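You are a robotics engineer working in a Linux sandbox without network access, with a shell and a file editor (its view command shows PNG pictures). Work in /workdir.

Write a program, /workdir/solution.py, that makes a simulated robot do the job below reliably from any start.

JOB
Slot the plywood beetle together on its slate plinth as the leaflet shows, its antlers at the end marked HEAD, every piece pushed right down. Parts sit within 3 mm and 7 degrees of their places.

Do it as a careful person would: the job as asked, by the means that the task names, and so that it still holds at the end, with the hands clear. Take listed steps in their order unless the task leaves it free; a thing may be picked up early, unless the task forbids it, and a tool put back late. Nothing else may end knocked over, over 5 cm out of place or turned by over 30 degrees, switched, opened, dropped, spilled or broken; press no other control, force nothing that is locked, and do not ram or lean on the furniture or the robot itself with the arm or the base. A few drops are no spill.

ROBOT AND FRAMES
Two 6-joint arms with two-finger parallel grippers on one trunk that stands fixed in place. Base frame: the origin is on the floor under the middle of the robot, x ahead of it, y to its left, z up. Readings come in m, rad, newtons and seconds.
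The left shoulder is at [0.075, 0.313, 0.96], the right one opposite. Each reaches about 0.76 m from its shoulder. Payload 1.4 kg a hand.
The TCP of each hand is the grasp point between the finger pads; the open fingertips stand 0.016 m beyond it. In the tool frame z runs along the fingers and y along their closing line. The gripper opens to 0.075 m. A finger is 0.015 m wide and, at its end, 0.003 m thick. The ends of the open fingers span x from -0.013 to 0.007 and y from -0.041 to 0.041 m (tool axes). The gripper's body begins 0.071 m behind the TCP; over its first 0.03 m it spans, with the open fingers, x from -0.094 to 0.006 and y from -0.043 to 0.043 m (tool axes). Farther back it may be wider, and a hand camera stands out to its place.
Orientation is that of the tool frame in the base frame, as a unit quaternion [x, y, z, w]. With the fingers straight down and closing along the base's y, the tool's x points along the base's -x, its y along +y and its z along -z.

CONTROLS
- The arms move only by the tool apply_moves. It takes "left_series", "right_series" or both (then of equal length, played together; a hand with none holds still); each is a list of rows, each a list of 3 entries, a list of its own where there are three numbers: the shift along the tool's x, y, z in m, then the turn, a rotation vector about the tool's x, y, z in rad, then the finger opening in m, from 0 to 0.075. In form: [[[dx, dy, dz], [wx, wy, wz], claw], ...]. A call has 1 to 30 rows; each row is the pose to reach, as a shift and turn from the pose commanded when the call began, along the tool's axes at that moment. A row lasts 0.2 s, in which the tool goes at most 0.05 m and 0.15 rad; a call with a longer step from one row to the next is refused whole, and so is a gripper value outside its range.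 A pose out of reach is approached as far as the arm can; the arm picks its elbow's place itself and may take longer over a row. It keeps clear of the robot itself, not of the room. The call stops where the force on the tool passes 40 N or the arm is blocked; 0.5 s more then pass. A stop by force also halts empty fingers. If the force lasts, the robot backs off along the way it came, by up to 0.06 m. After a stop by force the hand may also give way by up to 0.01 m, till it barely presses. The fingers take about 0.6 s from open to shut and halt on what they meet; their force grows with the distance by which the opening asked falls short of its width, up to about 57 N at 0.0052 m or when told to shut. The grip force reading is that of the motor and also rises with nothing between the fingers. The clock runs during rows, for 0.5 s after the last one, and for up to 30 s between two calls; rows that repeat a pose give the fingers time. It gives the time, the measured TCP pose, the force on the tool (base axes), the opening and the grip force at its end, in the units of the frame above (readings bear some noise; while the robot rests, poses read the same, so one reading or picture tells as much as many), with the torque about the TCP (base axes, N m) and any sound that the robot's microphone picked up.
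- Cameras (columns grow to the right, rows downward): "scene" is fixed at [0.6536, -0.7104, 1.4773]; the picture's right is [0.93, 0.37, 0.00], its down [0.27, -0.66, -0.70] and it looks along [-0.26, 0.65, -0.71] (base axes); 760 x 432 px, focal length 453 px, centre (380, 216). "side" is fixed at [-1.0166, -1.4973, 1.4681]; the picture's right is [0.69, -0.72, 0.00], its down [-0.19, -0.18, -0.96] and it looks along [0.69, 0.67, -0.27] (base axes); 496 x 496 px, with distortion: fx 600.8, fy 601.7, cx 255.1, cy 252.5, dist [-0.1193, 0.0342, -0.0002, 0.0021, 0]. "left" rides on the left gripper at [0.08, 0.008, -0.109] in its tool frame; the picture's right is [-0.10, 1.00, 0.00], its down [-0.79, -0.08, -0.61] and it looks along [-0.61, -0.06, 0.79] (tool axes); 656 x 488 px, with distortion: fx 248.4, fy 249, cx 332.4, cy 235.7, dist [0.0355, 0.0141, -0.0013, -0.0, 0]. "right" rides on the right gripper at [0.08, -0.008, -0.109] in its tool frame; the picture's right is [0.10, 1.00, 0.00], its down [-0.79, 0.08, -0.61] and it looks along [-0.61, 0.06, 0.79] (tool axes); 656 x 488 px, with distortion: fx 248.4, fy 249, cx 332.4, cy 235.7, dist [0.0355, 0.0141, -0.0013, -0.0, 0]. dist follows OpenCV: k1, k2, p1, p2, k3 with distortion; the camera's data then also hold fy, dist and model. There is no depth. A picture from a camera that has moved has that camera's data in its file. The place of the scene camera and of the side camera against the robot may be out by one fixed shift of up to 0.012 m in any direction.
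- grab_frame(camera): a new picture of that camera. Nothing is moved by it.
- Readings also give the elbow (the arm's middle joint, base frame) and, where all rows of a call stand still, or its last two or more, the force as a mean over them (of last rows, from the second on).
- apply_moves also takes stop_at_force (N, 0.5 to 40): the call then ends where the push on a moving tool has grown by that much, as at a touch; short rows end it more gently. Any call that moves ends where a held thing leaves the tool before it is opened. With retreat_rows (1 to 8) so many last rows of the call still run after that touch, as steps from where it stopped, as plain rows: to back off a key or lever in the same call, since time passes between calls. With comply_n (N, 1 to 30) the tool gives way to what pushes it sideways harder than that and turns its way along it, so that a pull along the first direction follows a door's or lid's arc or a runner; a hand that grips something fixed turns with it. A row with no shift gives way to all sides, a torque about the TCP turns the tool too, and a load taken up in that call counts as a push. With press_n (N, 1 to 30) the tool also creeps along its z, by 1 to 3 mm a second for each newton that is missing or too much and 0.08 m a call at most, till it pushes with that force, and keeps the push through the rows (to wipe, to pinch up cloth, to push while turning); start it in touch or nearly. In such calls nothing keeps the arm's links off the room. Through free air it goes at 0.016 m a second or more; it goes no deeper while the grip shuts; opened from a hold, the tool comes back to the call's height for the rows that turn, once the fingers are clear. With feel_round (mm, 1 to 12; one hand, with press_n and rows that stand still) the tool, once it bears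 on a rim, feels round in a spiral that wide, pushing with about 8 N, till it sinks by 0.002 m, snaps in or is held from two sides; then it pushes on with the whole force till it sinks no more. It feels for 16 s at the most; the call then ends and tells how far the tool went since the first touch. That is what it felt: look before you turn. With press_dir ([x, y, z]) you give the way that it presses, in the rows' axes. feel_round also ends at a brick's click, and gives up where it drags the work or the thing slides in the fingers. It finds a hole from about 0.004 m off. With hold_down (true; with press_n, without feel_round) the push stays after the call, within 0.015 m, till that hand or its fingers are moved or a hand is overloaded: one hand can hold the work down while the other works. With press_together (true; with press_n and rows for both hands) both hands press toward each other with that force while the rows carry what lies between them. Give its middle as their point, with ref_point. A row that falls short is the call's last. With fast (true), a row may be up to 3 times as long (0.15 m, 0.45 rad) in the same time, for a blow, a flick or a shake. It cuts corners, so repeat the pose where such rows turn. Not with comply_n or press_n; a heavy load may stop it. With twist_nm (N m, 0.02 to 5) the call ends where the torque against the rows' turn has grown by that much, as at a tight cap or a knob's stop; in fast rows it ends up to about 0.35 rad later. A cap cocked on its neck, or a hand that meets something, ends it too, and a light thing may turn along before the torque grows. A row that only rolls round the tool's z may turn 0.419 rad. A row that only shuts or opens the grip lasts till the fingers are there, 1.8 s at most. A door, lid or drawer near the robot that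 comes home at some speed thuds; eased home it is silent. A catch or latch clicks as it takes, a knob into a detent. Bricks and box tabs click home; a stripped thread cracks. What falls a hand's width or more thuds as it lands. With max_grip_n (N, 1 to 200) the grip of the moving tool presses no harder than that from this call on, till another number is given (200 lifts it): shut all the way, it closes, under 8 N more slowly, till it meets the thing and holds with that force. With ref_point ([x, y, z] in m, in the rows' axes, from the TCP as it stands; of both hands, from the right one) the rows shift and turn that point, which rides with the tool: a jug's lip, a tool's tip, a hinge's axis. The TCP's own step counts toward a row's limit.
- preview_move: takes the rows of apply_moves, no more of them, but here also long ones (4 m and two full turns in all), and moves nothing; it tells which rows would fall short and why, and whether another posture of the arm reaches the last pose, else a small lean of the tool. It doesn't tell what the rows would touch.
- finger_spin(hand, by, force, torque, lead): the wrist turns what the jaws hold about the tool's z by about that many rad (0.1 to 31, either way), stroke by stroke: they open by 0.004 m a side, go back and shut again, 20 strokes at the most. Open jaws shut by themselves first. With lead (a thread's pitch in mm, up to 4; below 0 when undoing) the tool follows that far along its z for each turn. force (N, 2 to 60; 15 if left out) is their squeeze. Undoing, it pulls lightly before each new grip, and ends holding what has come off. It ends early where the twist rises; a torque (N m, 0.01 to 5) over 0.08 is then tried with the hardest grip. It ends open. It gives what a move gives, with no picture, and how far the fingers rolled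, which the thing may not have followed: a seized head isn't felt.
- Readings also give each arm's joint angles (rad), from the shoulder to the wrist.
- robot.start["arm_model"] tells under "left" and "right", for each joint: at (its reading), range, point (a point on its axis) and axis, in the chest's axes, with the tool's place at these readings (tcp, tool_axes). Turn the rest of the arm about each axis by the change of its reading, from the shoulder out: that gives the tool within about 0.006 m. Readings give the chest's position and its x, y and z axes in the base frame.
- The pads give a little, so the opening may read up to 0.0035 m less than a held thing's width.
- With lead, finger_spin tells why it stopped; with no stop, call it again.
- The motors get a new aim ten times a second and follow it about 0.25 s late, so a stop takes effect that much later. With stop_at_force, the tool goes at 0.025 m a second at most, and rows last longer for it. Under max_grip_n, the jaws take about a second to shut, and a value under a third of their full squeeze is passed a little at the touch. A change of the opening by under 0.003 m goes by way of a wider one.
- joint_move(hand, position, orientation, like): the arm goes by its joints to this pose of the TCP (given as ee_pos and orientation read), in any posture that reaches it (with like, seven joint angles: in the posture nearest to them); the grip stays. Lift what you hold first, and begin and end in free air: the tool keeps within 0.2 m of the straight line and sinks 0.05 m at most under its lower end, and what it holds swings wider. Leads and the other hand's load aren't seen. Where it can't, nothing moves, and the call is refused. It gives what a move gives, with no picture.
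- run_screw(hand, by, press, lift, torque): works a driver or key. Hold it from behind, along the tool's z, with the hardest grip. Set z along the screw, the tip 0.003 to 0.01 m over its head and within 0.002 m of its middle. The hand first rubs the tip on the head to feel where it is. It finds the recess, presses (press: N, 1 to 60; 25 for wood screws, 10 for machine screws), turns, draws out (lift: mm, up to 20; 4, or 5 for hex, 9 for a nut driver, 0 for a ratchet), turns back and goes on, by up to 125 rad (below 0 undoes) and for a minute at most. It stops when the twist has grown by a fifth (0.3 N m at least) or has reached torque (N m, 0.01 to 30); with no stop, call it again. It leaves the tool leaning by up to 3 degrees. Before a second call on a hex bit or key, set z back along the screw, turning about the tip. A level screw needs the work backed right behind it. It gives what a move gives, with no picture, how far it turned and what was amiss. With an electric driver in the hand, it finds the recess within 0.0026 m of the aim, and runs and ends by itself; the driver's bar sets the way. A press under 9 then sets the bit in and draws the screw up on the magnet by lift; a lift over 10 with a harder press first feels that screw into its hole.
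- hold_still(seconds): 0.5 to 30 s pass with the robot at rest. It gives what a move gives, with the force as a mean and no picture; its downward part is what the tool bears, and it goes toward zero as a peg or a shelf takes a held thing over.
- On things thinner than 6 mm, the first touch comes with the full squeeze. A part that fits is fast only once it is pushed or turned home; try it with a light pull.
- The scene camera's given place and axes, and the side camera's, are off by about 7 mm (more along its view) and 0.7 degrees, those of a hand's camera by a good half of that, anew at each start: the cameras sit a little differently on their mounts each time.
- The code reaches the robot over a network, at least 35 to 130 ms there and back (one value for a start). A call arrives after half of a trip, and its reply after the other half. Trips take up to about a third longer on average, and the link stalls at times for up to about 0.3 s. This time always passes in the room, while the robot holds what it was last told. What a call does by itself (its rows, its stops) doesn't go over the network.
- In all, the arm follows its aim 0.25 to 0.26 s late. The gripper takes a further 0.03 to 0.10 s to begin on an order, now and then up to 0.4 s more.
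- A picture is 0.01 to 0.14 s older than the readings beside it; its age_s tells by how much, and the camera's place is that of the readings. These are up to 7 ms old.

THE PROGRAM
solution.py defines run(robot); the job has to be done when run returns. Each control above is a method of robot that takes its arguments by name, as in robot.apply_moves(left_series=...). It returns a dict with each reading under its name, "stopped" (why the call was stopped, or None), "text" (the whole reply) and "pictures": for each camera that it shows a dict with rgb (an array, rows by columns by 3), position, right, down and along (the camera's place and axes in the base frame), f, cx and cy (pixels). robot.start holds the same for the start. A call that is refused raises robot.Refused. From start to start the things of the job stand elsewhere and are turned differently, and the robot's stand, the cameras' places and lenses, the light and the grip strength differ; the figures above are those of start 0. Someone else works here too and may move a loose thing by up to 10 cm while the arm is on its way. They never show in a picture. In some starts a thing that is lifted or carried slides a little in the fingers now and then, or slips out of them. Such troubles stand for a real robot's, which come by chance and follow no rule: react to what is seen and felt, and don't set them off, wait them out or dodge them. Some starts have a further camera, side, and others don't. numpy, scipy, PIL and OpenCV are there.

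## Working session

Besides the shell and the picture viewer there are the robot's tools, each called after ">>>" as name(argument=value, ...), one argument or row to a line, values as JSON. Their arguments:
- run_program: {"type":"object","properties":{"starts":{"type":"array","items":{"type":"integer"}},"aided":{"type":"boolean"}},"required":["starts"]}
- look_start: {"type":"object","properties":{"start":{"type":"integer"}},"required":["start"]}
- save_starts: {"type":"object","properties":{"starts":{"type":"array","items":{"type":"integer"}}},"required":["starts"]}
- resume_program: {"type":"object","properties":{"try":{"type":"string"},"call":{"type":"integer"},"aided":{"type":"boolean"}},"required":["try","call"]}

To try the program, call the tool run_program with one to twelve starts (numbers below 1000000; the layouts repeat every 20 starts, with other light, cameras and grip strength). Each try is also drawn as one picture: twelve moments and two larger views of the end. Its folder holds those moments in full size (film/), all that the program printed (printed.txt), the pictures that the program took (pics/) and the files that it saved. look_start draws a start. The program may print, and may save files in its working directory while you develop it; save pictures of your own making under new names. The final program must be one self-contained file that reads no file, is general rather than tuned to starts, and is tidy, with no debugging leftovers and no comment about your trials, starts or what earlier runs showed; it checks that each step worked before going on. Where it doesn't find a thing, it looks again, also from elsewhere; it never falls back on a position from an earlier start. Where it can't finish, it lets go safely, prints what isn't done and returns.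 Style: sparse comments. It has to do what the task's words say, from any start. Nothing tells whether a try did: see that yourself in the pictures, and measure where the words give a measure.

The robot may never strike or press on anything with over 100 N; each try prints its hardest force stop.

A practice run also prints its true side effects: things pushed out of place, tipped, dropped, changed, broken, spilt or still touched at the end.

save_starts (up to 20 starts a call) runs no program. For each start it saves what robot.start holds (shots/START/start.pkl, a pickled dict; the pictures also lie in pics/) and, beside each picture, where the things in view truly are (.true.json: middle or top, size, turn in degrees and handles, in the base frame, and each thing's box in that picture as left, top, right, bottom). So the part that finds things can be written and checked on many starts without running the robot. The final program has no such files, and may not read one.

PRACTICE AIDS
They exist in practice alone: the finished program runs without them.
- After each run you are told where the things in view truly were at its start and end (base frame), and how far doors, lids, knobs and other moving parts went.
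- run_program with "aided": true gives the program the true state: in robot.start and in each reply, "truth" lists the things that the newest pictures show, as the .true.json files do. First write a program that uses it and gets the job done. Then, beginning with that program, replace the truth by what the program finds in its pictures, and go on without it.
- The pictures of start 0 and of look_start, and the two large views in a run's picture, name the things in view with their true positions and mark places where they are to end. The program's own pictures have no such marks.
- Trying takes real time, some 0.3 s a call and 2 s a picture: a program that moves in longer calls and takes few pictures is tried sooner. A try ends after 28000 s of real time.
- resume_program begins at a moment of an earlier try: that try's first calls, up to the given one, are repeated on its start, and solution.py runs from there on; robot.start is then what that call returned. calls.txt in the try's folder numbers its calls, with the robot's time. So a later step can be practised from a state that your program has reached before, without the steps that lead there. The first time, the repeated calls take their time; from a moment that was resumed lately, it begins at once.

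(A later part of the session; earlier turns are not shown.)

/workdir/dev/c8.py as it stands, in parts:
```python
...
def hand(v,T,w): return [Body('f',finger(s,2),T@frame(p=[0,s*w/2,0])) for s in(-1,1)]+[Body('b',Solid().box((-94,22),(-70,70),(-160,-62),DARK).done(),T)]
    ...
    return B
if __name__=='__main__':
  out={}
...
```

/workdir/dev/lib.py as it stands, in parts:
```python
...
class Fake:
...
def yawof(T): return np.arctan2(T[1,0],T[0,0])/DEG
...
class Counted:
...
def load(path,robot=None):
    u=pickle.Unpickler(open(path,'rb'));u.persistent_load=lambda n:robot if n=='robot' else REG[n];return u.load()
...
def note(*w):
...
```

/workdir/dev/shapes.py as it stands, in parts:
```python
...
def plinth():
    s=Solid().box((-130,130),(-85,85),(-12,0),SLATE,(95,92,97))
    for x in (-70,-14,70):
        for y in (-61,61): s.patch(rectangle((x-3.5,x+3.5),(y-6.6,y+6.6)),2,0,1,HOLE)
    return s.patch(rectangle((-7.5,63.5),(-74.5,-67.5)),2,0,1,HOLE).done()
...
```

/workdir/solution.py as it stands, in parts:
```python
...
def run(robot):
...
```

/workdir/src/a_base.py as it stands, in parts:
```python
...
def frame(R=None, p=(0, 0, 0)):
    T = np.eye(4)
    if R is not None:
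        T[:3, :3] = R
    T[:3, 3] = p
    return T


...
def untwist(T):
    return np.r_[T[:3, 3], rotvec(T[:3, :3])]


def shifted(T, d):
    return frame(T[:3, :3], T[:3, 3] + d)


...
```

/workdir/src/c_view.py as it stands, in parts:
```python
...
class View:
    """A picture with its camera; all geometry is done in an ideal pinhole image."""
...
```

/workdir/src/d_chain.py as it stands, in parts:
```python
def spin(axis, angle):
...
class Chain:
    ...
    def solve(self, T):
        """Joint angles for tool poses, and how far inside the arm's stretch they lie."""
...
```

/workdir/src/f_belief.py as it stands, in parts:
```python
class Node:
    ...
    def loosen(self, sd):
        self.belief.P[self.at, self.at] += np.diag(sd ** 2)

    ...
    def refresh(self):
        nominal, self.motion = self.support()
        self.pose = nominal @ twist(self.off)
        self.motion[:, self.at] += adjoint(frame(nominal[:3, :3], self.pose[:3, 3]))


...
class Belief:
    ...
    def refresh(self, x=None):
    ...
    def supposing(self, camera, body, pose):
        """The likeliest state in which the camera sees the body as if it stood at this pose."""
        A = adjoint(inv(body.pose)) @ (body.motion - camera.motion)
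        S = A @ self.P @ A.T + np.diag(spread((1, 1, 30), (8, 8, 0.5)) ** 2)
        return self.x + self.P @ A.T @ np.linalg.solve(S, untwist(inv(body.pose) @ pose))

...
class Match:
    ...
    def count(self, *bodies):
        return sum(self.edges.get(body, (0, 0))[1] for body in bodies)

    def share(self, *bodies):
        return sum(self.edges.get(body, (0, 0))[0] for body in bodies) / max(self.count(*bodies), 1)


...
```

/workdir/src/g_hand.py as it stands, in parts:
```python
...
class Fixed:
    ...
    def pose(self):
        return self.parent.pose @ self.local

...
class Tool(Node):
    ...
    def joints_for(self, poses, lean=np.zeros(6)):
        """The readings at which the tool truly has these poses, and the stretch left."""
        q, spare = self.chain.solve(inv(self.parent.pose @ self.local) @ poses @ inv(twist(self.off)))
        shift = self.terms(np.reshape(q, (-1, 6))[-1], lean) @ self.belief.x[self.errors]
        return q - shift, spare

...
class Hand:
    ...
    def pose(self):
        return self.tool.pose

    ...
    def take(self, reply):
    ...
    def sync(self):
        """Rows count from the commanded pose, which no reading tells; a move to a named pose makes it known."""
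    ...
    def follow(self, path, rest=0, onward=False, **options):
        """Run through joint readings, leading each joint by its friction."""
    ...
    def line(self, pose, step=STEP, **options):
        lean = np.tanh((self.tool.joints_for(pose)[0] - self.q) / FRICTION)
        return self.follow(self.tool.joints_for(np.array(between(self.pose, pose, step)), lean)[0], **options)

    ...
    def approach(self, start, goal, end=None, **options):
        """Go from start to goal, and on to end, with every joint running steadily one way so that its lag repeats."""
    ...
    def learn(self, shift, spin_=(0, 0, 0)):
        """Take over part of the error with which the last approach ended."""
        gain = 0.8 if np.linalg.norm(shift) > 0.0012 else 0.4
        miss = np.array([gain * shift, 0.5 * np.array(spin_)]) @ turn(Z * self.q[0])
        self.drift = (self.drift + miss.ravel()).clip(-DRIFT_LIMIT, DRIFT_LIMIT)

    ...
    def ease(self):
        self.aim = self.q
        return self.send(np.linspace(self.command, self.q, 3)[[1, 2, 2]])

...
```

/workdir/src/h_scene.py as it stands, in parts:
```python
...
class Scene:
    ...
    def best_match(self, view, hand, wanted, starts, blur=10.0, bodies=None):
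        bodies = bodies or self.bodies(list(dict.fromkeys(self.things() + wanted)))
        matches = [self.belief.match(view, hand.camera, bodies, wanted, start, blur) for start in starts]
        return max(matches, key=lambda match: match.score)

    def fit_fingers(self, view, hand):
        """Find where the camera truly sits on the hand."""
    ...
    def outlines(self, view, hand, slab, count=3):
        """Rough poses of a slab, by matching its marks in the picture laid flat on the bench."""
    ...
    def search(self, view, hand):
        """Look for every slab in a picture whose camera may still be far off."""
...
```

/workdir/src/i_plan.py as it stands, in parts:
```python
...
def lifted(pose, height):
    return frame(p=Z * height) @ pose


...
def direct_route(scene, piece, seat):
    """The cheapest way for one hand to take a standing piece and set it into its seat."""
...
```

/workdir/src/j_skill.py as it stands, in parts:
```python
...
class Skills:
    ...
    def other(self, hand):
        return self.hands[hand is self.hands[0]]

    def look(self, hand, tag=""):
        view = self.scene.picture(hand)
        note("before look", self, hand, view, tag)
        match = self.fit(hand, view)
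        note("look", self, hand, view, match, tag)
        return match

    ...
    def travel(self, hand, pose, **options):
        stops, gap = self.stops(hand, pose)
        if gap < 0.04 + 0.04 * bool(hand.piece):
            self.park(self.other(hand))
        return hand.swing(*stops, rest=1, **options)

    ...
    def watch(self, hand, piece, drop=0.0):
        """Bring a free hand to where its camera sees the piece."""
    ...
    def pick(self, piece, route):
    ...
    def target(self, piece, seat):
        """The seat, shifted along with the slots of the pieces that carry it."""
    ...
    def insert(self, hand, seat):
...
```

View /workdir/pics/a.png

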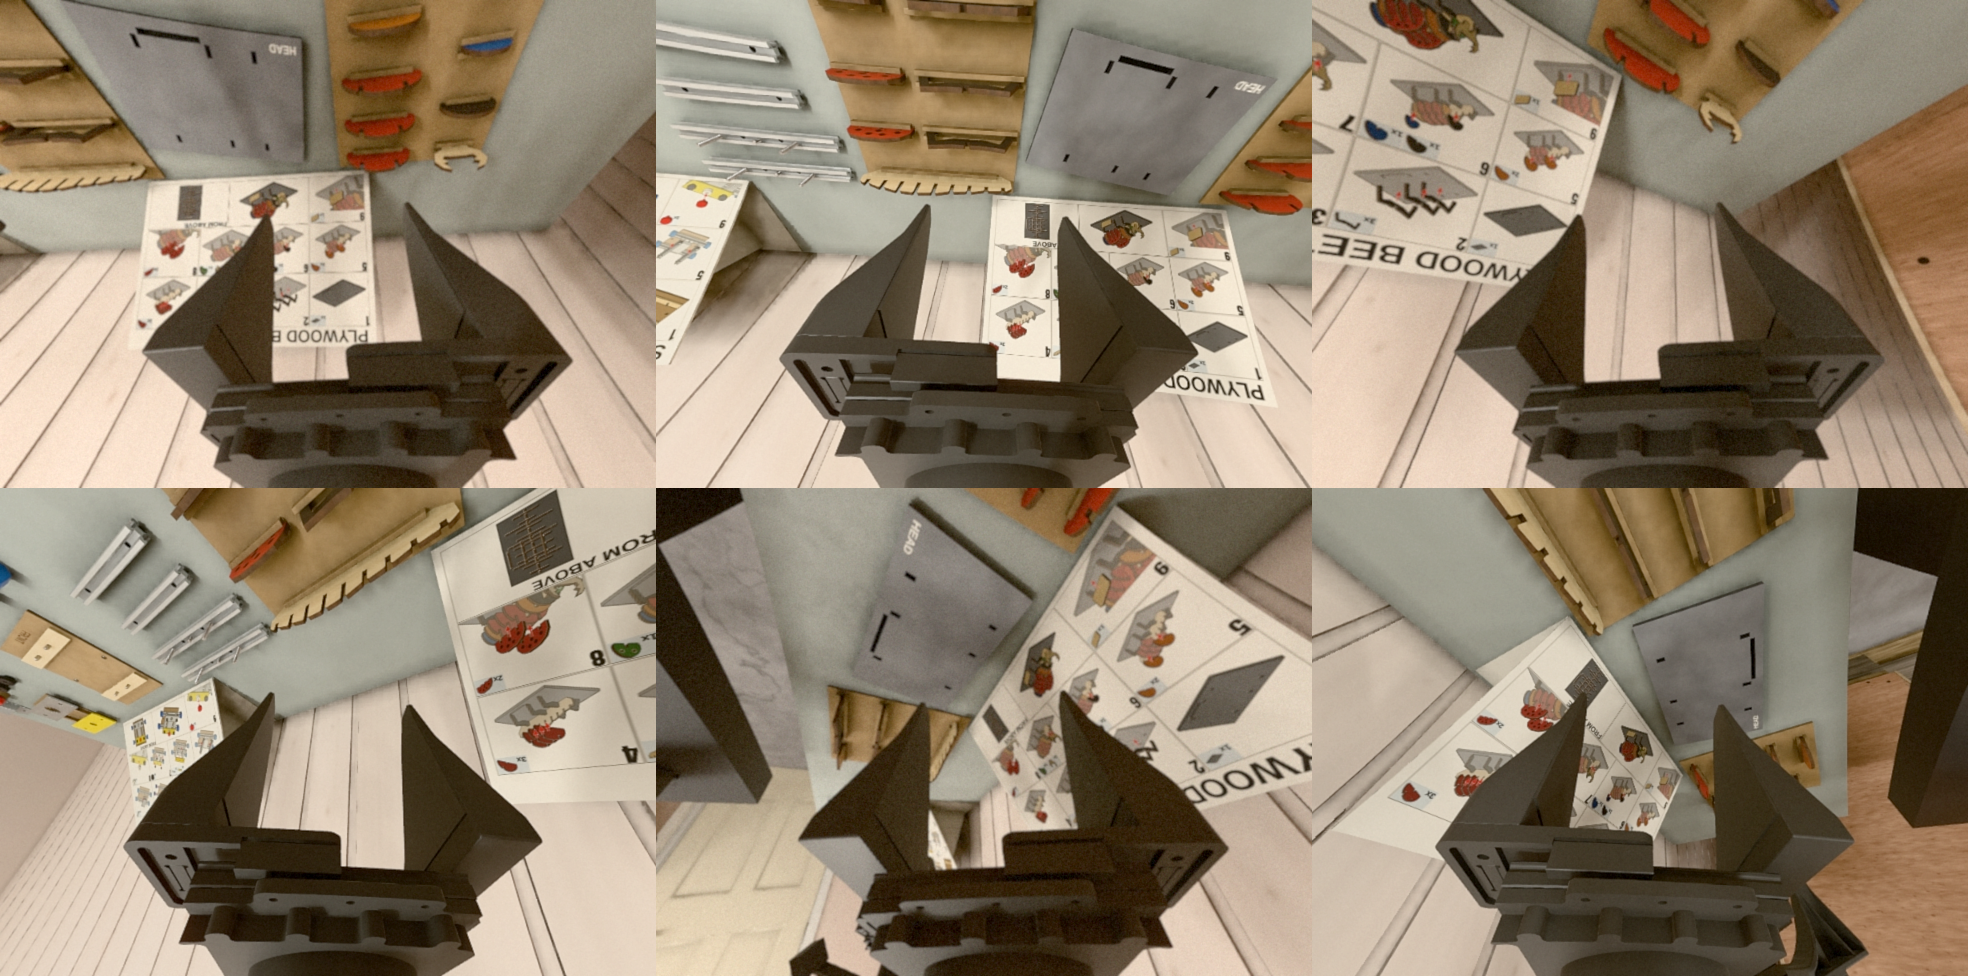

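```bash
cd /workdir/dev; cat ../runs/015_start63/pics/003_left.json | head -c 900; echo; cat > sv.py <<'E'
from lib import *
def loadpic(path):
    c=json.load(open(path+'.json'));c['rgb']=cv2.imread(path+'.png')[:,:,::-1].copy();return c
def replay(run,verbose=True):
    d='/workdir/runs/%s/pics/'%run;st=int(run.split('start')[1])
    F=Fake(st%20);names=sorted(f[:-4] for f in os.listdir(d) if f.endswith('png') and not f.startswith('000'))[:6]
    K=Skills(F);S=K.scene
    for n in names:
        pic=loadpic(d+n);h=K.hands[n.endswith('right')];v=View(pic)
        h.tool.q=h.chain.solve(v.told@inv(h.camera.local))[0];K.belief.refresh()
        S.fit_fingers(v,h)
        yield K,h,v,n
if __name__=='__main__':
  for K,h,v,n in replay(sys.argv[1]):
    S=K.scene
    o=S.outlines(v,h,S.plinth)
    print(n,[('%.2f'%s,T[:2,3],round(yawof(T))) for s,T in o[::2]])
    for s,T in o[:2]:
        kept=K.belief.x.copy(),K.belief.P.copy(),S.plinth.local
        if not S.plinth.found: S.plinth.put(S.bench,inv(S.bench.pose)@T,ANYWHERE)
        m=S.best_match(v,h,[S.plinth],[K.belief.supposing(h.camera,S.plinth,T)],8.)
        print('   %.2f %d %.1f'%(m.share(S.plinth),m.count(S.plinth),m.score))
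        K.belief.x,K.belief.P,S.plinth.local=kept;K.belief.refresh()
    print('  found',[s.name for s in S.search(v,h)])
E
python sv.py 015_start63
```

```text
{"position": [0.2772, 0.2131, 1.1427], "right": [0.1016, 0.9947, 0.0113], "down": [0.7113, -0.0806, 0.6982], "along": [0.6955, -0.0629, -0.7158], "f": 248.4, "cx": 332.4, "cy": 235.7, "fy": 249.0, "dist": [0.0355, 0.0141, -0.0013, -0.0, 0], "model": "radial", "age_s": 0.018}
003_left [('0.68', array([0.38, 0.04]), -100), ('0.52', array([ 0.35, -0.03]), -104), ('0.48', array([0.38, 0.1 ]), -100)]
   0.43 262 36.4
   0.36 261 18.3
  found ['rack', 'rack']
007_right [('0.83', array([0.39, 0.02]), -96), ('0.50', array([ 0.37, -0.26]), 92), ('0.49', array([ 0.39, -0.03]), 80)]
   0.41 259 34.3
   0.31 254 6.0
  found ['rack', 'rack']
011_left [('0.39', array([0.66, 0.1 ]), -80), ('0.38', array([ 0.73, -0.07]), 132), ('0.38', array([0.38, 0.34]), 88)]
   0.12 234 -39.1
   0.13 240 -38.0
  found ['rack']
015_right [('0.43', array([ 0.45, -0.23]), 88), ('0.42', array([ 0.41, -0.5 ]), -96), ('0.42', array([ 0.44, -0.43]), 84)]
   0.31 46 1.4
   0.31 46 1.4
  found ['rack']
018_left [('0.73', array([0.41, 0.  ]), -104), ('0.50', array([0.42, 0.07]), 172), ('0.49', array([ 0.39, -0.05]), 76)]
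   0.36 254 19.5
   0.23 246 -11.5
  found ['rack']
021_right [('0.79', array([0.41, 0.  ]), -100), ('0.49', array([ 0.4 , -0.05]), 80), ('0.43', array([ 0.38, -0.14]), -104)]
   0.48 229 45.2
   0.35 222 14.7
  found ['rack']
```

```bash
cd /workdir; cp solution.py dev/driver.py; cat > solution.py <<'E'
import sys; sys.path.insert(0,'/workdir/dev')
from lib import *
def slide(self, shift, rows):
    a, b = self.tool.joints_for(np.array([self.pose, shifted(self.pose, shift)]))[0]
    return self.follow(np.linspace(self.aim, self.aim + b - a, rows + 1)[1:], onward=True)
def run(robot):
    robot=Counted(robot)
    K,robot.n=load('/workdir/runs/015_start62/c01.pkl',robot)
    S=K.scene;name,seat=STEPS[0][1]
    r,p=min([x for x in [(direct_route(S,p,seat),p) for p in S.pieces if p.name==name and p.place=='rack'] if x[0]],key=lambda x:x[0].cost)
    K.pick(p,r);hand=r.hand;seat=r.seat;other=K.other(hand);entry=ENTRY[name]
    said=lambda:untwist(inv(K.target(p,seat))@p.pose)/MM
    def goal(z,y=0,t=0): return K.target(p,seat)@frame(p=(0,y,z))@spin(0,-t)@inv(p.pose)@hand.pose
    K.travel(hand,goal(entry+HOVER));p.loosen(SLIDE);K.watch(other,p,entry+HOVER);K.look(other);K.look(hand)
    for over,t in [(.009,0),(.005,0),(.005,.04),(.009,.04),(.013,.02)]:
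      for s in (1,-1,1,-1):
        y=-s*.002
        hand.approach(goal(entry+.014,y,s*t),goal(entry+.003,y,s*t),goal(entry-over,y,s*t))
        note('--- over',over,'tilt',t,'side',s);note('land',said(),hand.force)
        hand.learn(K.target(p,seat)[:3,:3]@((said()[:3]*MM-y*Y)*(.5,.5,0)))
        for k in range(9):
            if said()[2]<7.5 or s*said()[1]>3: break
            slide(hand,K.target(p,seat)[:3,1]*s*.003,3)
            note('  ',k,said(),hand.force)
        hand.ease();hand.line(lifted(hand.pose,.016),.005)
      K.look(other);K.look(hand)
E
```

```text
(no output)
```

>>> resume_program(
  try="015_start62",
  call=60,
)

```text
start 62: the program ran to its end; ended at 450 s after 237 calls; force stops 0; side effects: beetle legs1 is still touched; picture: runs/016_start62/film.png
truly, at the start (base frame, m): slate plinth middle [0.474, 0.017, 0.746], turned -83.0 degrees; leg arch middle [0.385, -0.225, 0.774], turned -90.0 degrees; leg arch middle [0.455, -0.225, 0.774], turned -90.0 degrees; leg arch middle [0.525, -0.225, 0.774], turned -90.0 degrees; beetle spine middle [0.6, -0.28, 0.778], turned -90.0 degrees; antlers middle [0.605, 0.37, 0.78], turned -90.0 degrees; head piece middle [0.41, 0.37, 0.765], turned -90.0 degrees; neck shield middle [0.54, 0.37, 0.768], turned -90.0 degrees; middle rib middle [0.385, 0.25, 0.769], turned -90.0 degrees; large rib middle [0.495, 0.25, 0.774], turned -90.0 degrees; large rib middle [0.55, 0.25, 0.774], turned -90.0 degrees; large rib middle [0.605, 0.25, 0.774], turned -90.0 degrees; middle rib middle [0.44, 0.25, 0.769], turned -90.0 degrees; tail rib middle [0.475, 0.37, 0.765], turned -90.0 degrees; wing case middle [0.455, -0.36, 0.769], turned -90.0 degrees; wing case middle [0.525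, -0.36, 0.769], turned -90.0 degrees
truly, at the end (base frame, m): slate plinth middle [0.474, 0.017, 0.746], turned -83.0 degrees; leg arch middle [0.465, 0.087, 0.77], turned -173.0 degrees; leg arch middle [0.474, 0.032, 0.794], turned -174.0 degrees; leg arch middle [0.525, -0.225, 0.774], turned -90.0 degrees; beetle spine middle [0.6, -0.28, 0.778], turned -90.0 degrees; antlers middle [0.605, 0.37, 0.78], turned -90.0 degrees; head piece middle [0.41, 0.37, 0.765], turned -90.0 degrees; neck shield middle [0.54, 0.37, 0.768], turned -90.0 degrees; middle rib middle [0.385, 0.25, 0.769], turned -90.0 degrees; large rib middle [0.495, 0.25, 0.774], turned -90.0 degrees; large rib middle [0.55, 0.25, 0.774], turned -90.0 degrees; large rib middle [0.605, 0.25, 0.774], turned -90.0 degrees; middle rib middle [0.44, 0.25, 0.769], turned -90.0 degrees; tail rib middle [0.475, 0.37, 0.765], turned -90.0 degrees; wing case middle [0.455, -0.36, 0.769], turned -90.0 degrees; wing case middle [0.525, -0.36, 0.769], turned -90.0 degrees
```

```bash
cd /workdir; dev/lg 016 | cut -c6-70 | awk '/---/{print; n=0; next} /land/{print; next} /LOOK/{print;next} {sub(/\] \[.*/,""); print}' | head -170
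```

```text
LOOK 1 r above leg arch 0.53/1758
grasp miss [-2.2 -1.5  1. 
width 0.0055
LOOK 2 l  0.58/1563 held 0.62/91 [-2.3 -0.   1.3 -0.8  3.   1.2]
LOOK 3 r  0.62/1742 held 0.64/140 [-1.   0.   1.  -1.6  3.8  3.5]
--- over 0.009 tilt 0 side 1
land [ 0.9 -1.7 10.7  4.6 -2.5 -4.9] [-1.8 -2.2  4.8]
   0 [ 1.4 -2.3  9.7  4.  -1.5  0.9
   1 [ 1.4 -2.2  9.7 -1.   1.   4.2
   2 [  1.5  -2.4  10.  -14.4   0.9   6.9
   3 [  1.6  -2.3  10.3 -22.5   6.1   6.5
   4 [  1.6  -2.   10.1 -30.4   6.7   6. 
   5 [  1.6  -1.4  10.4 -38.3   7.5   5.4
   6 [  1.3  -0.3   9.9 -41.7   7.6   6.1
   7 [  0.6   0.9  10.2 -47.5  10.7   7.1
   8 [  0.2   1.    7.2 -56.9  15.9   8.9
--- over 0.009 tilt 0 side -1
land [ 0.2  1.6 10.4  0.1  1.2 -2.1] [4.7 4.1 5.7]
   0 [-0.7 -0.6 10.5  1.   3.1  0. 
   1 [-0.8 -0.8 10.2  5.   0.9 -0.8
   2 [-1.  -0.8 10.4 14.3  1.  -2.8
   3 [-1.6 -2.1 10.5 18.1  0.8 -5.6
   4 [-1.6 -2.9 10.3 24.   0.3 -6.8
   5 [-1.8 -4.2 10.4 27.5  0.2 -9.4
--- over 0.009 tilt 0 side 1
land [-0.7 -2.7 10.3  0.4  1.2 -2.3] [1.3 1.9 5.9]
   0 [-0.7 -3.5 10.2 -6.6  2.9  6.4
   1 [ -0.5  -4.   10.2 -15.6   4.7   8.9
   2 [ -0.5  -3.9  10.6 -26.4   7.4   9. 
   3 [ -0.2  -3.8  10.4 -34.5   5.9   8.6
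   4 [ -0.5  -3.2  10.6 -40.2   8.6   9.7
   5 [ -0.8  -2.4  10.3 -46.3   9.1   8.8
   6 [ -0.9  -1.8  10.6 -52.3  12.2   9.9
   7 [ -1.   -0.6  10.5 -60.   13.1  11.4
   8 [ -0.8   0.7  10.6 -63.8  13.5  12.1
--- over 0.009 tilt 0 side -1
land [ 0.4  2.3 10.3 -0.7 -0.4  2. ] [3.7 2.8 6. ]
   0 [ 0.2  0.6 10.8  0.6  1.1 -4.1
   1 [-0.   0.6 10.2 12.5  1.5 -4.6
   2 [-0.2 -0.1 10.  20.5  0.9 -6.1
   3 [-0.1 -0.3 10.1 26.7  0.7 -5.2
   4 [-0.  -0.6 10.1 32.7 -1.8 -4.3
   5 [-0.1 -0.9 10.1 42.9 -0.8 -4.2
   6 [ 0.3 -1.4  8.9 48.8 -3.3 -3.3
   7 [  1.1  -1.3   4.5  53.9 -11.9  -4.3
LOOK 4 l  0.57/1550 held 0.56/89 [-0.7  0.   1.2 -1.9  3.6  3.8]
LOOK 5 r  0.62/1675 held 0.61/140 [-0.8  0.1  1.4 -0.6  5.1  4.1]
--- over 0.005 tilt 0 side 1
land [ 0.1 -1.9 10.7 -2.5 -3.1  2.6] [-1.3 -1.4  2.7]
   0 [-0.1 -1.1 10.8 -3.6  0.2  2.2
   1 [ 0.3 -1.7 11.2 -9.7  5.1  3. 
   2 [  0.4  -1.4  10.9 -13.9   4.7   4.1
   3 [  0.5  -1.6  11.4 -25.1   7.4   4.3
   4 [  0.4  -0.7  10.6 -31.    3.5   3.5
   5 [  0.4   0.2  11.  -37.    7.    4.5
   6 [  0.    1.6  10.6 -45.3  10.7   4. 
   7 [  0.1   2.   10.4 -46.9  12.7   4.3
   8 [  0.3   2.4  10.6 -61.2  12.3   3. 
--- over 0.005 tilt 0 side -1
land [-0.8  1.4 11.  -2.3  0.9  0.5] [-0.5 -1.6  4.9]
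   0 [-1.2  0.6 11.3 -3.3  2.4  1. 
   1 [-1.4  0.8 11.2  8.   0.7 -3.3
   2 [-1.  -1.3 11.2  7.6  4.4 -3.4
   3 [-1.1 -2.3 11.1 14.5  0.9 -6.8
   4 [-1.3 -4.3 11.7 16.5  3.  -7.2
--- over 0.005 tilt 0 side 1
land [-0.1 -2.4 11.3 -2.8 -1.1 -1.5] [2.7 2.  4.3]
   0 [-0.2 -2.9 11.7 -7.8  7.2  4.3
   1 [  0.   -3.1  11.3 -14.1   6.8   8.1
   2 [  0.3  -2.9  11.5 -21.4   6.7   7.6
   3 [ -0.4  -2.7  12.  -32.3  12.8   7.5
   4 [ -0.9  -1.6  12.2 -37.6  13.3  10.6
   5 [ -1.   -0.1  12.2 -42.   15.8   7.4
   6 [ -0.7   1.7  12.4 -46.   18.2   6.1
   7 [ -1.    2.   12.3 -51.8  16.6   7.2
   8 [ -0.9   2.3  11.7 -59.8  15.    6.7
--- over 0.005 tilt 0 side -1
land [ 0.6  2.5 11.2 -1.7  1.   0.4] [4.8 3.5 5.1]
   0 [ 0.4  1.3 11.4  4.1 -1.   1.6
   1 [-0.2  0.8 11.2  8.6 -1.1  0.7
   2 [-0.  -0.1 11.1 16.5 -5.1 -5.1
   3 [  0.1  -0.6  11.4  17.5  -3.1 -13.4
   4 [  0.4  -1.2  11.   27.3  -4.  -15.3
   5 [  0.4  -1.6  10.9  36.9  -4.9 -17.1
   6 [  0.2  -2.1  11.1  40.4  -5.3 -19.8
   7 [  0.2  -2.2  10.9  48.5  -6.  -19.3
   8 [  0.5  -2.8  11.3  51.7  -4.4 -24. 
LOOK 6 l  0.58/1502 held 0.58/79 [-0.8  0.1  1.5 -0.9  6.1  4.3]
LOOK 7 r  0.63/1642 held 0.58/140 [-0.7  0.1  1.5 -0.4  5.6  3.2]
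--- over 0.005 tilt 0.04 side 1
land [  0.2  -1.5  11.5 -38.3   2.8   1.9] [1.8 1.2 3.7]
   0 [  0.6  -2.3  11.1 -42.1   1.8   3.5
   1 [  0.5  -2.   11.  -54.1  -1.    3.7
   2 [  0.8  -2.   11.  -59.7   1.4   5.4
   3 [  0.5  -1.5  11.  -67.9   2.8   5. 
   4 [  0.4  -0.9  11.7 -74.6   6.9   4.1
   5 [  0.7   1.   10.8 -75.3   1.1   4.3
   6 [  0.7   1.8  10.5 -81.2   2.9   7.4
   7 [  0.6   2.   10.7 -89.5   5.9   4.8
   8 [  0.7   2.7  10.4 -95.4   6.4   3.9
--- over 0.005 tilt 0.04 side -1
land [-1.5  2.8 18.7 37.4  8.8  1.3] [-2.7 -2.   5.2]
   0 [-2.2  2.5 18.6 51.6 13.4 -1.3
   1 [-2.   1.2 18.5 57.2 14.8 -4.4
   2 [-1.8  0.3 18.5 60.2 12.4 -9.1
   3 [ -1.5  -0.7  18.3  67.6  11.6 -12.5
   4 [ -1.3  -1.1  18.2  71.1  11.3 -15.2
   5 [ -1.2  -1.9  18.1  78.6   8.5 -16.6
   6 [ -1.3  -2.5  18.3  84.1   8.  -19.7
   7 [ -1.4  -3.   18.2  93.4   7.  -23.5
--- over 0.005 tilt 0.04 side 1
land [ -0.3  -0.8  19.  -35.1   5.2   0.5] [1.5 0.8 5.9]
   0 [ -1.   -1.3  19.2 -41.7  11.8   0.1
   1 [ -1.1  -1.4  18.7 -42.7  17.8   3.3
   2 [ -1.2  -1.1  18.5 -48.3  20.2   4.4
   3 [ -1.2  -0.5  18.6 -55.8  21.2   7.9
   4 [ -1.5  -0.3  18.5 -67.4  22.2  14.4
   5 [ -1.1   0.4  18.1 -70.9  19.5  19.4
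   6 [ -1.4   1.   18.5 -78.8  21.1  22.9
   7 [ -1.4   1.6  18.3 -85.8  21.9  28.4
   8 [ -1.5   2.3  18.2 -89.1  24.5  31.1
--- over 0.005 tilt 0.04 side -1
land [-2.2  2.6 18.  44.9 12.4 -6.3] [4.9 3.2 6.1]
   0 [ -3.2   2.   18.3  48.6  17.7 -11.1
   1 [ -3.4   1.   17.8  51.9  17.5 -13.8
   2 [ -3.5   0.8  17.8  60.1  18.8 -13.3
   3 [ -3.4  -0.3  17.7  68.1  17.6 -14.7
   4 [ -3.7  -1.   17.6  71.3  19.6 -19.4
   5 [ -3.6  -1.5  17.8  77.1  16.9 -20.4
   6 [ -4.   -6.5  17.6  75.1  18.7 -20.1
LOOK 8 l  0.55/1516 held 0.23/93 [-0.7  0.1  1.6 -0.5  6.1  3.3] 
LOOK 9 r  0.63/1591 held 0.56/143 [-0.8  0.1  1.6 -1.6  6.9  2.4]
--- over 0.009 tilt 0.04 side 1
land [ -0.3  -1.7  16.3 -36.4  10.4  -0.8] [6.  4.  8.6]
   0 [ -0.5  -2.7  16.9 -41.3  12.8   7.8
   1 [ -0.4  -2.5  17.4 -50.5  15.6  11.9
   2 [  0.1  -2.7  17.2 -61.6  10.9   9.4
   3 [ -0.1  -2.3  17.2 -69.9  13.5   6.8
   4 [ -0.3  -1.6  17.4 -79.4  14.5   8.5
   5 [ -0.4  -1.7  17.3 -85.   15.1   9.5
   6 [ -0.7  -1.   17.2 -93.7  17.3   9. 
   7 [  -0.7   -0.4   17.6 -101.7   18.3    8.4
   8 [  -0.7    0.1   17.7 -105.2   20.7    9.1
--- over 0.009 tilt 0.04 side -1
land [ 0.9  0.5 17.  36.4  2.8  4.6] [3.3 2.5 7.4]
   0 [-2.8 -2.9 17.4 29.5 15.1 -4. 
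   1 [-3.  -3.3 17.1 32.7 10.5 -6.8
--- over 0.009 tilt 0.04 side 1
land [ -0.5   0.6  16.6 -29.1   6.6  -7.9] [2.9 0.1 8.2]
   0 [ -1.4   0.3  17.6 -39.4   9.8   3.7
   1 [ -1.5   0.5  17.3 -47.5   8.3   5.7
   2 [ -1.   -0.2  17.5 -61.8   9.9   7.1
   3 [ -0.8  -0.1  17.5 -70.4   8.4   7.4
   4 [ -0.7   0.1  17.4 -78.3  11.    7.4
   5 [ -0.8   0.3  17.4 -84.2  13.5   6.6
   6 [ -1.2   0.6  17.8 -92.4  17.5   8.2
   7 [ -1.3   0.9  17.8 -98.7  18.4   7.3
   8 [  -1.4    1.5   17.4 -104.    16.7   10.4
--- over 0.009 tilt 0.04 side -1
land [-0.9  0.1 17.  41.   6.6  1.4] [4.4 2.5 8. ]
   0 [-1.2 -0.1 16.9 43.4  6.9  1.1
   1 [-1.6 -1.2 17.2 51.9  7.3 -4.8
   2 [-1.7 -1.7 17.4 55.9  6.9 -5.5
   3 [-1.8 -2.  17.1 59.9  6.7 -6.2
   4 [-1.7 -2.9 17.2 72.4  5.7 -2.5
   5 [-1.9 -3.5 17.2 77.9  5.1 -5.5
LOOK 10 l  0.56/1472 held 0.23/86 [-0.8  0.1  1.6 -1.5  6.7  2.1]
LOOK 11 r  0.62/1599 held 0.57/141 [-0.8  0.2  1.5 -1.9  7.3  2. 
--- over 0.013 tilt 0.02 side 1
land [  0.4  -2.6  16.6 -19.2   4.5  -0.5] [6.  3.8 9. ]
```

```bash
cd /workdir; cat > solution.py <<'E'
import sys; sys.path.insert(0,'/workdir/dev')
from lib import *
def run(robot):
    robot=Counted(robot);st=os.getcwd().split('start')[1][:2]
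    k={'51':0,'54':2}[st]
    K,robot.n=load('/workdir/runs/015_start%s/c%02d.pkl'%(st,k),robot)
    S=K.scene;name,seat=STEPS[0][k]
    r,p=min([x for x in [(direct_route(S,p,seat),p) for p in S.pieces if p.name==name and p.place=='rack'] if x[0]],key=lambda x:x[0].cost)
    K.pick(p,r);hand=r.hand;seat=r.seat;other=K.other(hand);entry=ENTRY[name]
    said=lambda:untwist(inv(K.target(p,seat))@p.pose)/MM
    def goal(z,y=0,t=0,w=0): return K.target(p,seat)@frame(p=(0,y,z))@spin(2,w)@spin(0,-t)@inv(p.pose)@hand.pose
    K.travel(hand,goal(entry+HOVER));p.loosen(SLIDE);K.watch(other,p,entry+HOVER);K.look(other);K.look(hand)
    for mode in 'ABDC':
      for s in (1,-1,1,-1,1,-1)[:4 if mode=='C' else 6]:
        y,t,over=dict(A=(-.001,0,.011),B=(-.0015,.03,.011),D=(-.0015,.03,.016),C=(-.0012,0,.006))[mode];y*=s;t*=s
        hand.approach(goal(entry+.014,y,t),goal(entry+.003,y,t),goal(entry-over,y,t))
        note('---',mode,s,said(),hand.force[2])
        hand.learn(K.target(p,seat)[:3,:3]@((said()[:3]*MM-y*Y)*(.5,.5,0)))
        if mode=='C':
            if said()[2]>7:
                rep=robot.apply_moves(**{hand.side+'_series':[[[0,0,0],[0,0,0],0]]*2},press_n=8,feel_round=4 if s>0 else 9,press_dir=(-hand.pose[2,:3]).tolist());hand.take(rep);note('  felt',said(),hand.force)
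                hand.command=hand.q;hand.sync();note('  sync',said(),hand.force)
        else:
          base=hand.aim-hand.tool.joints_for(goal(entry-over,y,t))[0]
          for c in range(4):
            if said()[2]<7: break
            A=(.03,.05,.07,.07)[c] if mode=='A' else .045
            ph=np.arange(1,11)/10
            path=[goal(entry-over,y+(0 if mode=='A' else s*.005*(c+f)),t,A*np.sin(2*np.pi*f)) for f in ph]
            hand.follow(hand.tool.joints_for(np.array(path))[0]+base,onward=True)
            note('  ',c,said(),hand.force[2])
        hand.ease();hand.line(lifted(hand.pose,.016),.005)
      p.loosen(SLIDE);K.look(other);K.look(hand)
E
```

```text
(no output)
```

>>> resume_program(
  try="015_start51",
  call=16,
)

```text
start 51: the program ran to its end; ended at 442 s after 161 calls; force stops 0; side effects: beetle legs0 is still touched; picture: runs/017_start51/film.png
truly, at the start (base frame, m): slate plinth middle [0.419, 0.044, 0.746], turned 26.0 degrees; leg arch middle [0.335, -0.225, 0.774], turned -90.0 degrees; leg arch middle [0.405, -0.225, 0.774], turned -90.0 degrees; leg arch middle [0.475, -0.225, 0.774], turned -90.0 degrees; beetle spine middle [0.55, -0.28, 0.778], turned -90.0 degrees; antlers middle [0.555, 0.37, 0.78], turned -90.0 degrees; head piece middle [0.36, 0.37, 0.765], turned -90.0 degrees; neck shield middle [0.49, 0.37, 0.768], turned -90.0 degrees; middle rib middle [0.335, 0.25, 0.769], turned -90.0 degrees; large rib middle [0.445, 0.25, 0.774], turned -90.0 degrees; large rib middle [0.5, 0.25, 0.774], turned -90.0 degrees; large rib middle [0.555, 0.25, 0.774], turned -90.0 degrees; middle rib middle [0.39, 0.25, 0.769], turned -90.0 degrees; tail rib middle [0.425, 0.37, 0.765], turned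 -90.0 degrees; wing case middle [0.405, -0.36, 0.769], turned -90.0 degrees; wing case middle [0.475, -0.36, 0.769], turned -90.0 degrees
truly, at the end (base frame, m): slate plinth middle [0.419, 0.045, 0.746], turned 26.0 degrees; leg arch middle [0.353, 0.015, 0.795], turned 116.0 degrees; leg arch middle [0.405, -0.225, 0.774], turned -90.0 degrees; leg arch middle [0.475, -0.225, 0.774], turned -90.0 degrees; beetle spine middle [0.55, -0.28, 0.778], turned -90.0 degrees; antlers middle [0.555, 0.37, 0.78], turned -90.0 degrees; head piece middle [0.36, 0.37, 0.765], turned -90.0 degrees; neck shield middle [0.49, 0.37, 0.768], turned -90.0 degrees; middle rib middle [0.335, 0.25, 0.769], turned -90.0 degrees; large rib middle [0.445, 0.25, 0.774], turned -90.0 degrees; large rib middle [0.5, 0.25, 0.774], turned -90.0 degrees; large rib middle [0.555, 0.25, 0.774], turned -90.0 degrees; middle rib middle [0.39, 0.25, 0.769], turned -90.0 degrees; tail rib middle [0.425, 0.37, 0.765], turned -90.0 degrees; wing case middle [0.405, -0.36, 0.769], turned -90.0 degrees; wing case middle [0.475, -0.36, 0.769], turned -90.0 degrees
```

>>> resume_program(
  try="015_start54",
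  call=71,
)

```text
start 54: the program ran to its end; ended at 467 s after 134 calls; force stops 0; side effects: beetle legs2 is still touched; picture: runs/018_start54/film.png
truly, at the start (base frame, m): slate plinth middle [0.392, 0.005, 0.746], turned -93.0 degrees; leg arch middle [0.285, -0.225, 0.774], turned -90.0 degrees; leg arch middle [0.355, -0.225, 0.774], turned -90.0 degrees; leg arch middle [0.425, -0.225, 0.774], turned -90.0 degrees; beetle spine middle [0.5, -0.28, 0.778], turned -90.0 degrees; antlers middle [0.505, 0.37, 0.78], turned -90.0 degrees; head piece middle [0.31, 0.37, 0.765], turned -90.0 degrees; neck shield middle [0.44, 0.37, 0.768], turned -90.0 degrees; middle rib middle [0.285, 0.25, 0.769], turned -90.0 degrees; large rib middle [0.395, 0.25, 0.774], turned -90.0 degrees; large rib middle [0.45, 0.25, 0.774], turned -90.0 degrees; large rib middle [0.505, 0.25, 0.774], turned -90.0 degrees; middle rib middle [0.34, 0.25, 0.769], turned -90.0 degrees; tail rib middle [0.375, 0.37, 0.765], turned -90.0 degrees; wing case middle [0.355, -0.36, 0.769], turned -90.0 degrees; wing case middle [0.425, -0.36, 0.769], turned -90.0 degrees
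truly, at the end (base frame, m): slate plinth middle [0.392, 0.006, 0.746], turned -93.0 degrees; leg arch middle [0.395, 0.076, 0.77], turned 177.0 degrees; leg arch middle [0.392, 0.02, 0.77], turned -3.0 degrees; leg arch middle [0.385, -0.064, 0.796], turned -3.0 degrees; beetle spine middle [0.5, -0.28, 0.778], turned -90.0 degrees; antlers middle [0.505, 0.37, 0.78], turned -90.0 degrees; head piece middle [0.31, 0.37, 0.765], turned -90.0 degrees; neck shield middle [0.44, 0.37, 0.768], turned -90.0 degrees; middle rib middle [0.285, 0.25, 0.769], turned -90.0 degrees; large rib middle [0.395, 0.25, 0.774], turned -90.0 degrees; large rib middle [0.45, 0.25, 0.774], turned -90.0 degrees; large rib middle [0.505, 0.25, 0.774], turned -90.0 degrees; middle rib middle [0.34, 0.25, 0.769], turned -90.0 degrees; tail rib middle [0.375, 0.37, 0.765], turned -90.0 degrees; wing case middle [0.355, -0.36, 0.769], turned -90.0 degrees; wing case middle [0.425, -0.36, 0.769], turned -90.0 degrees
```

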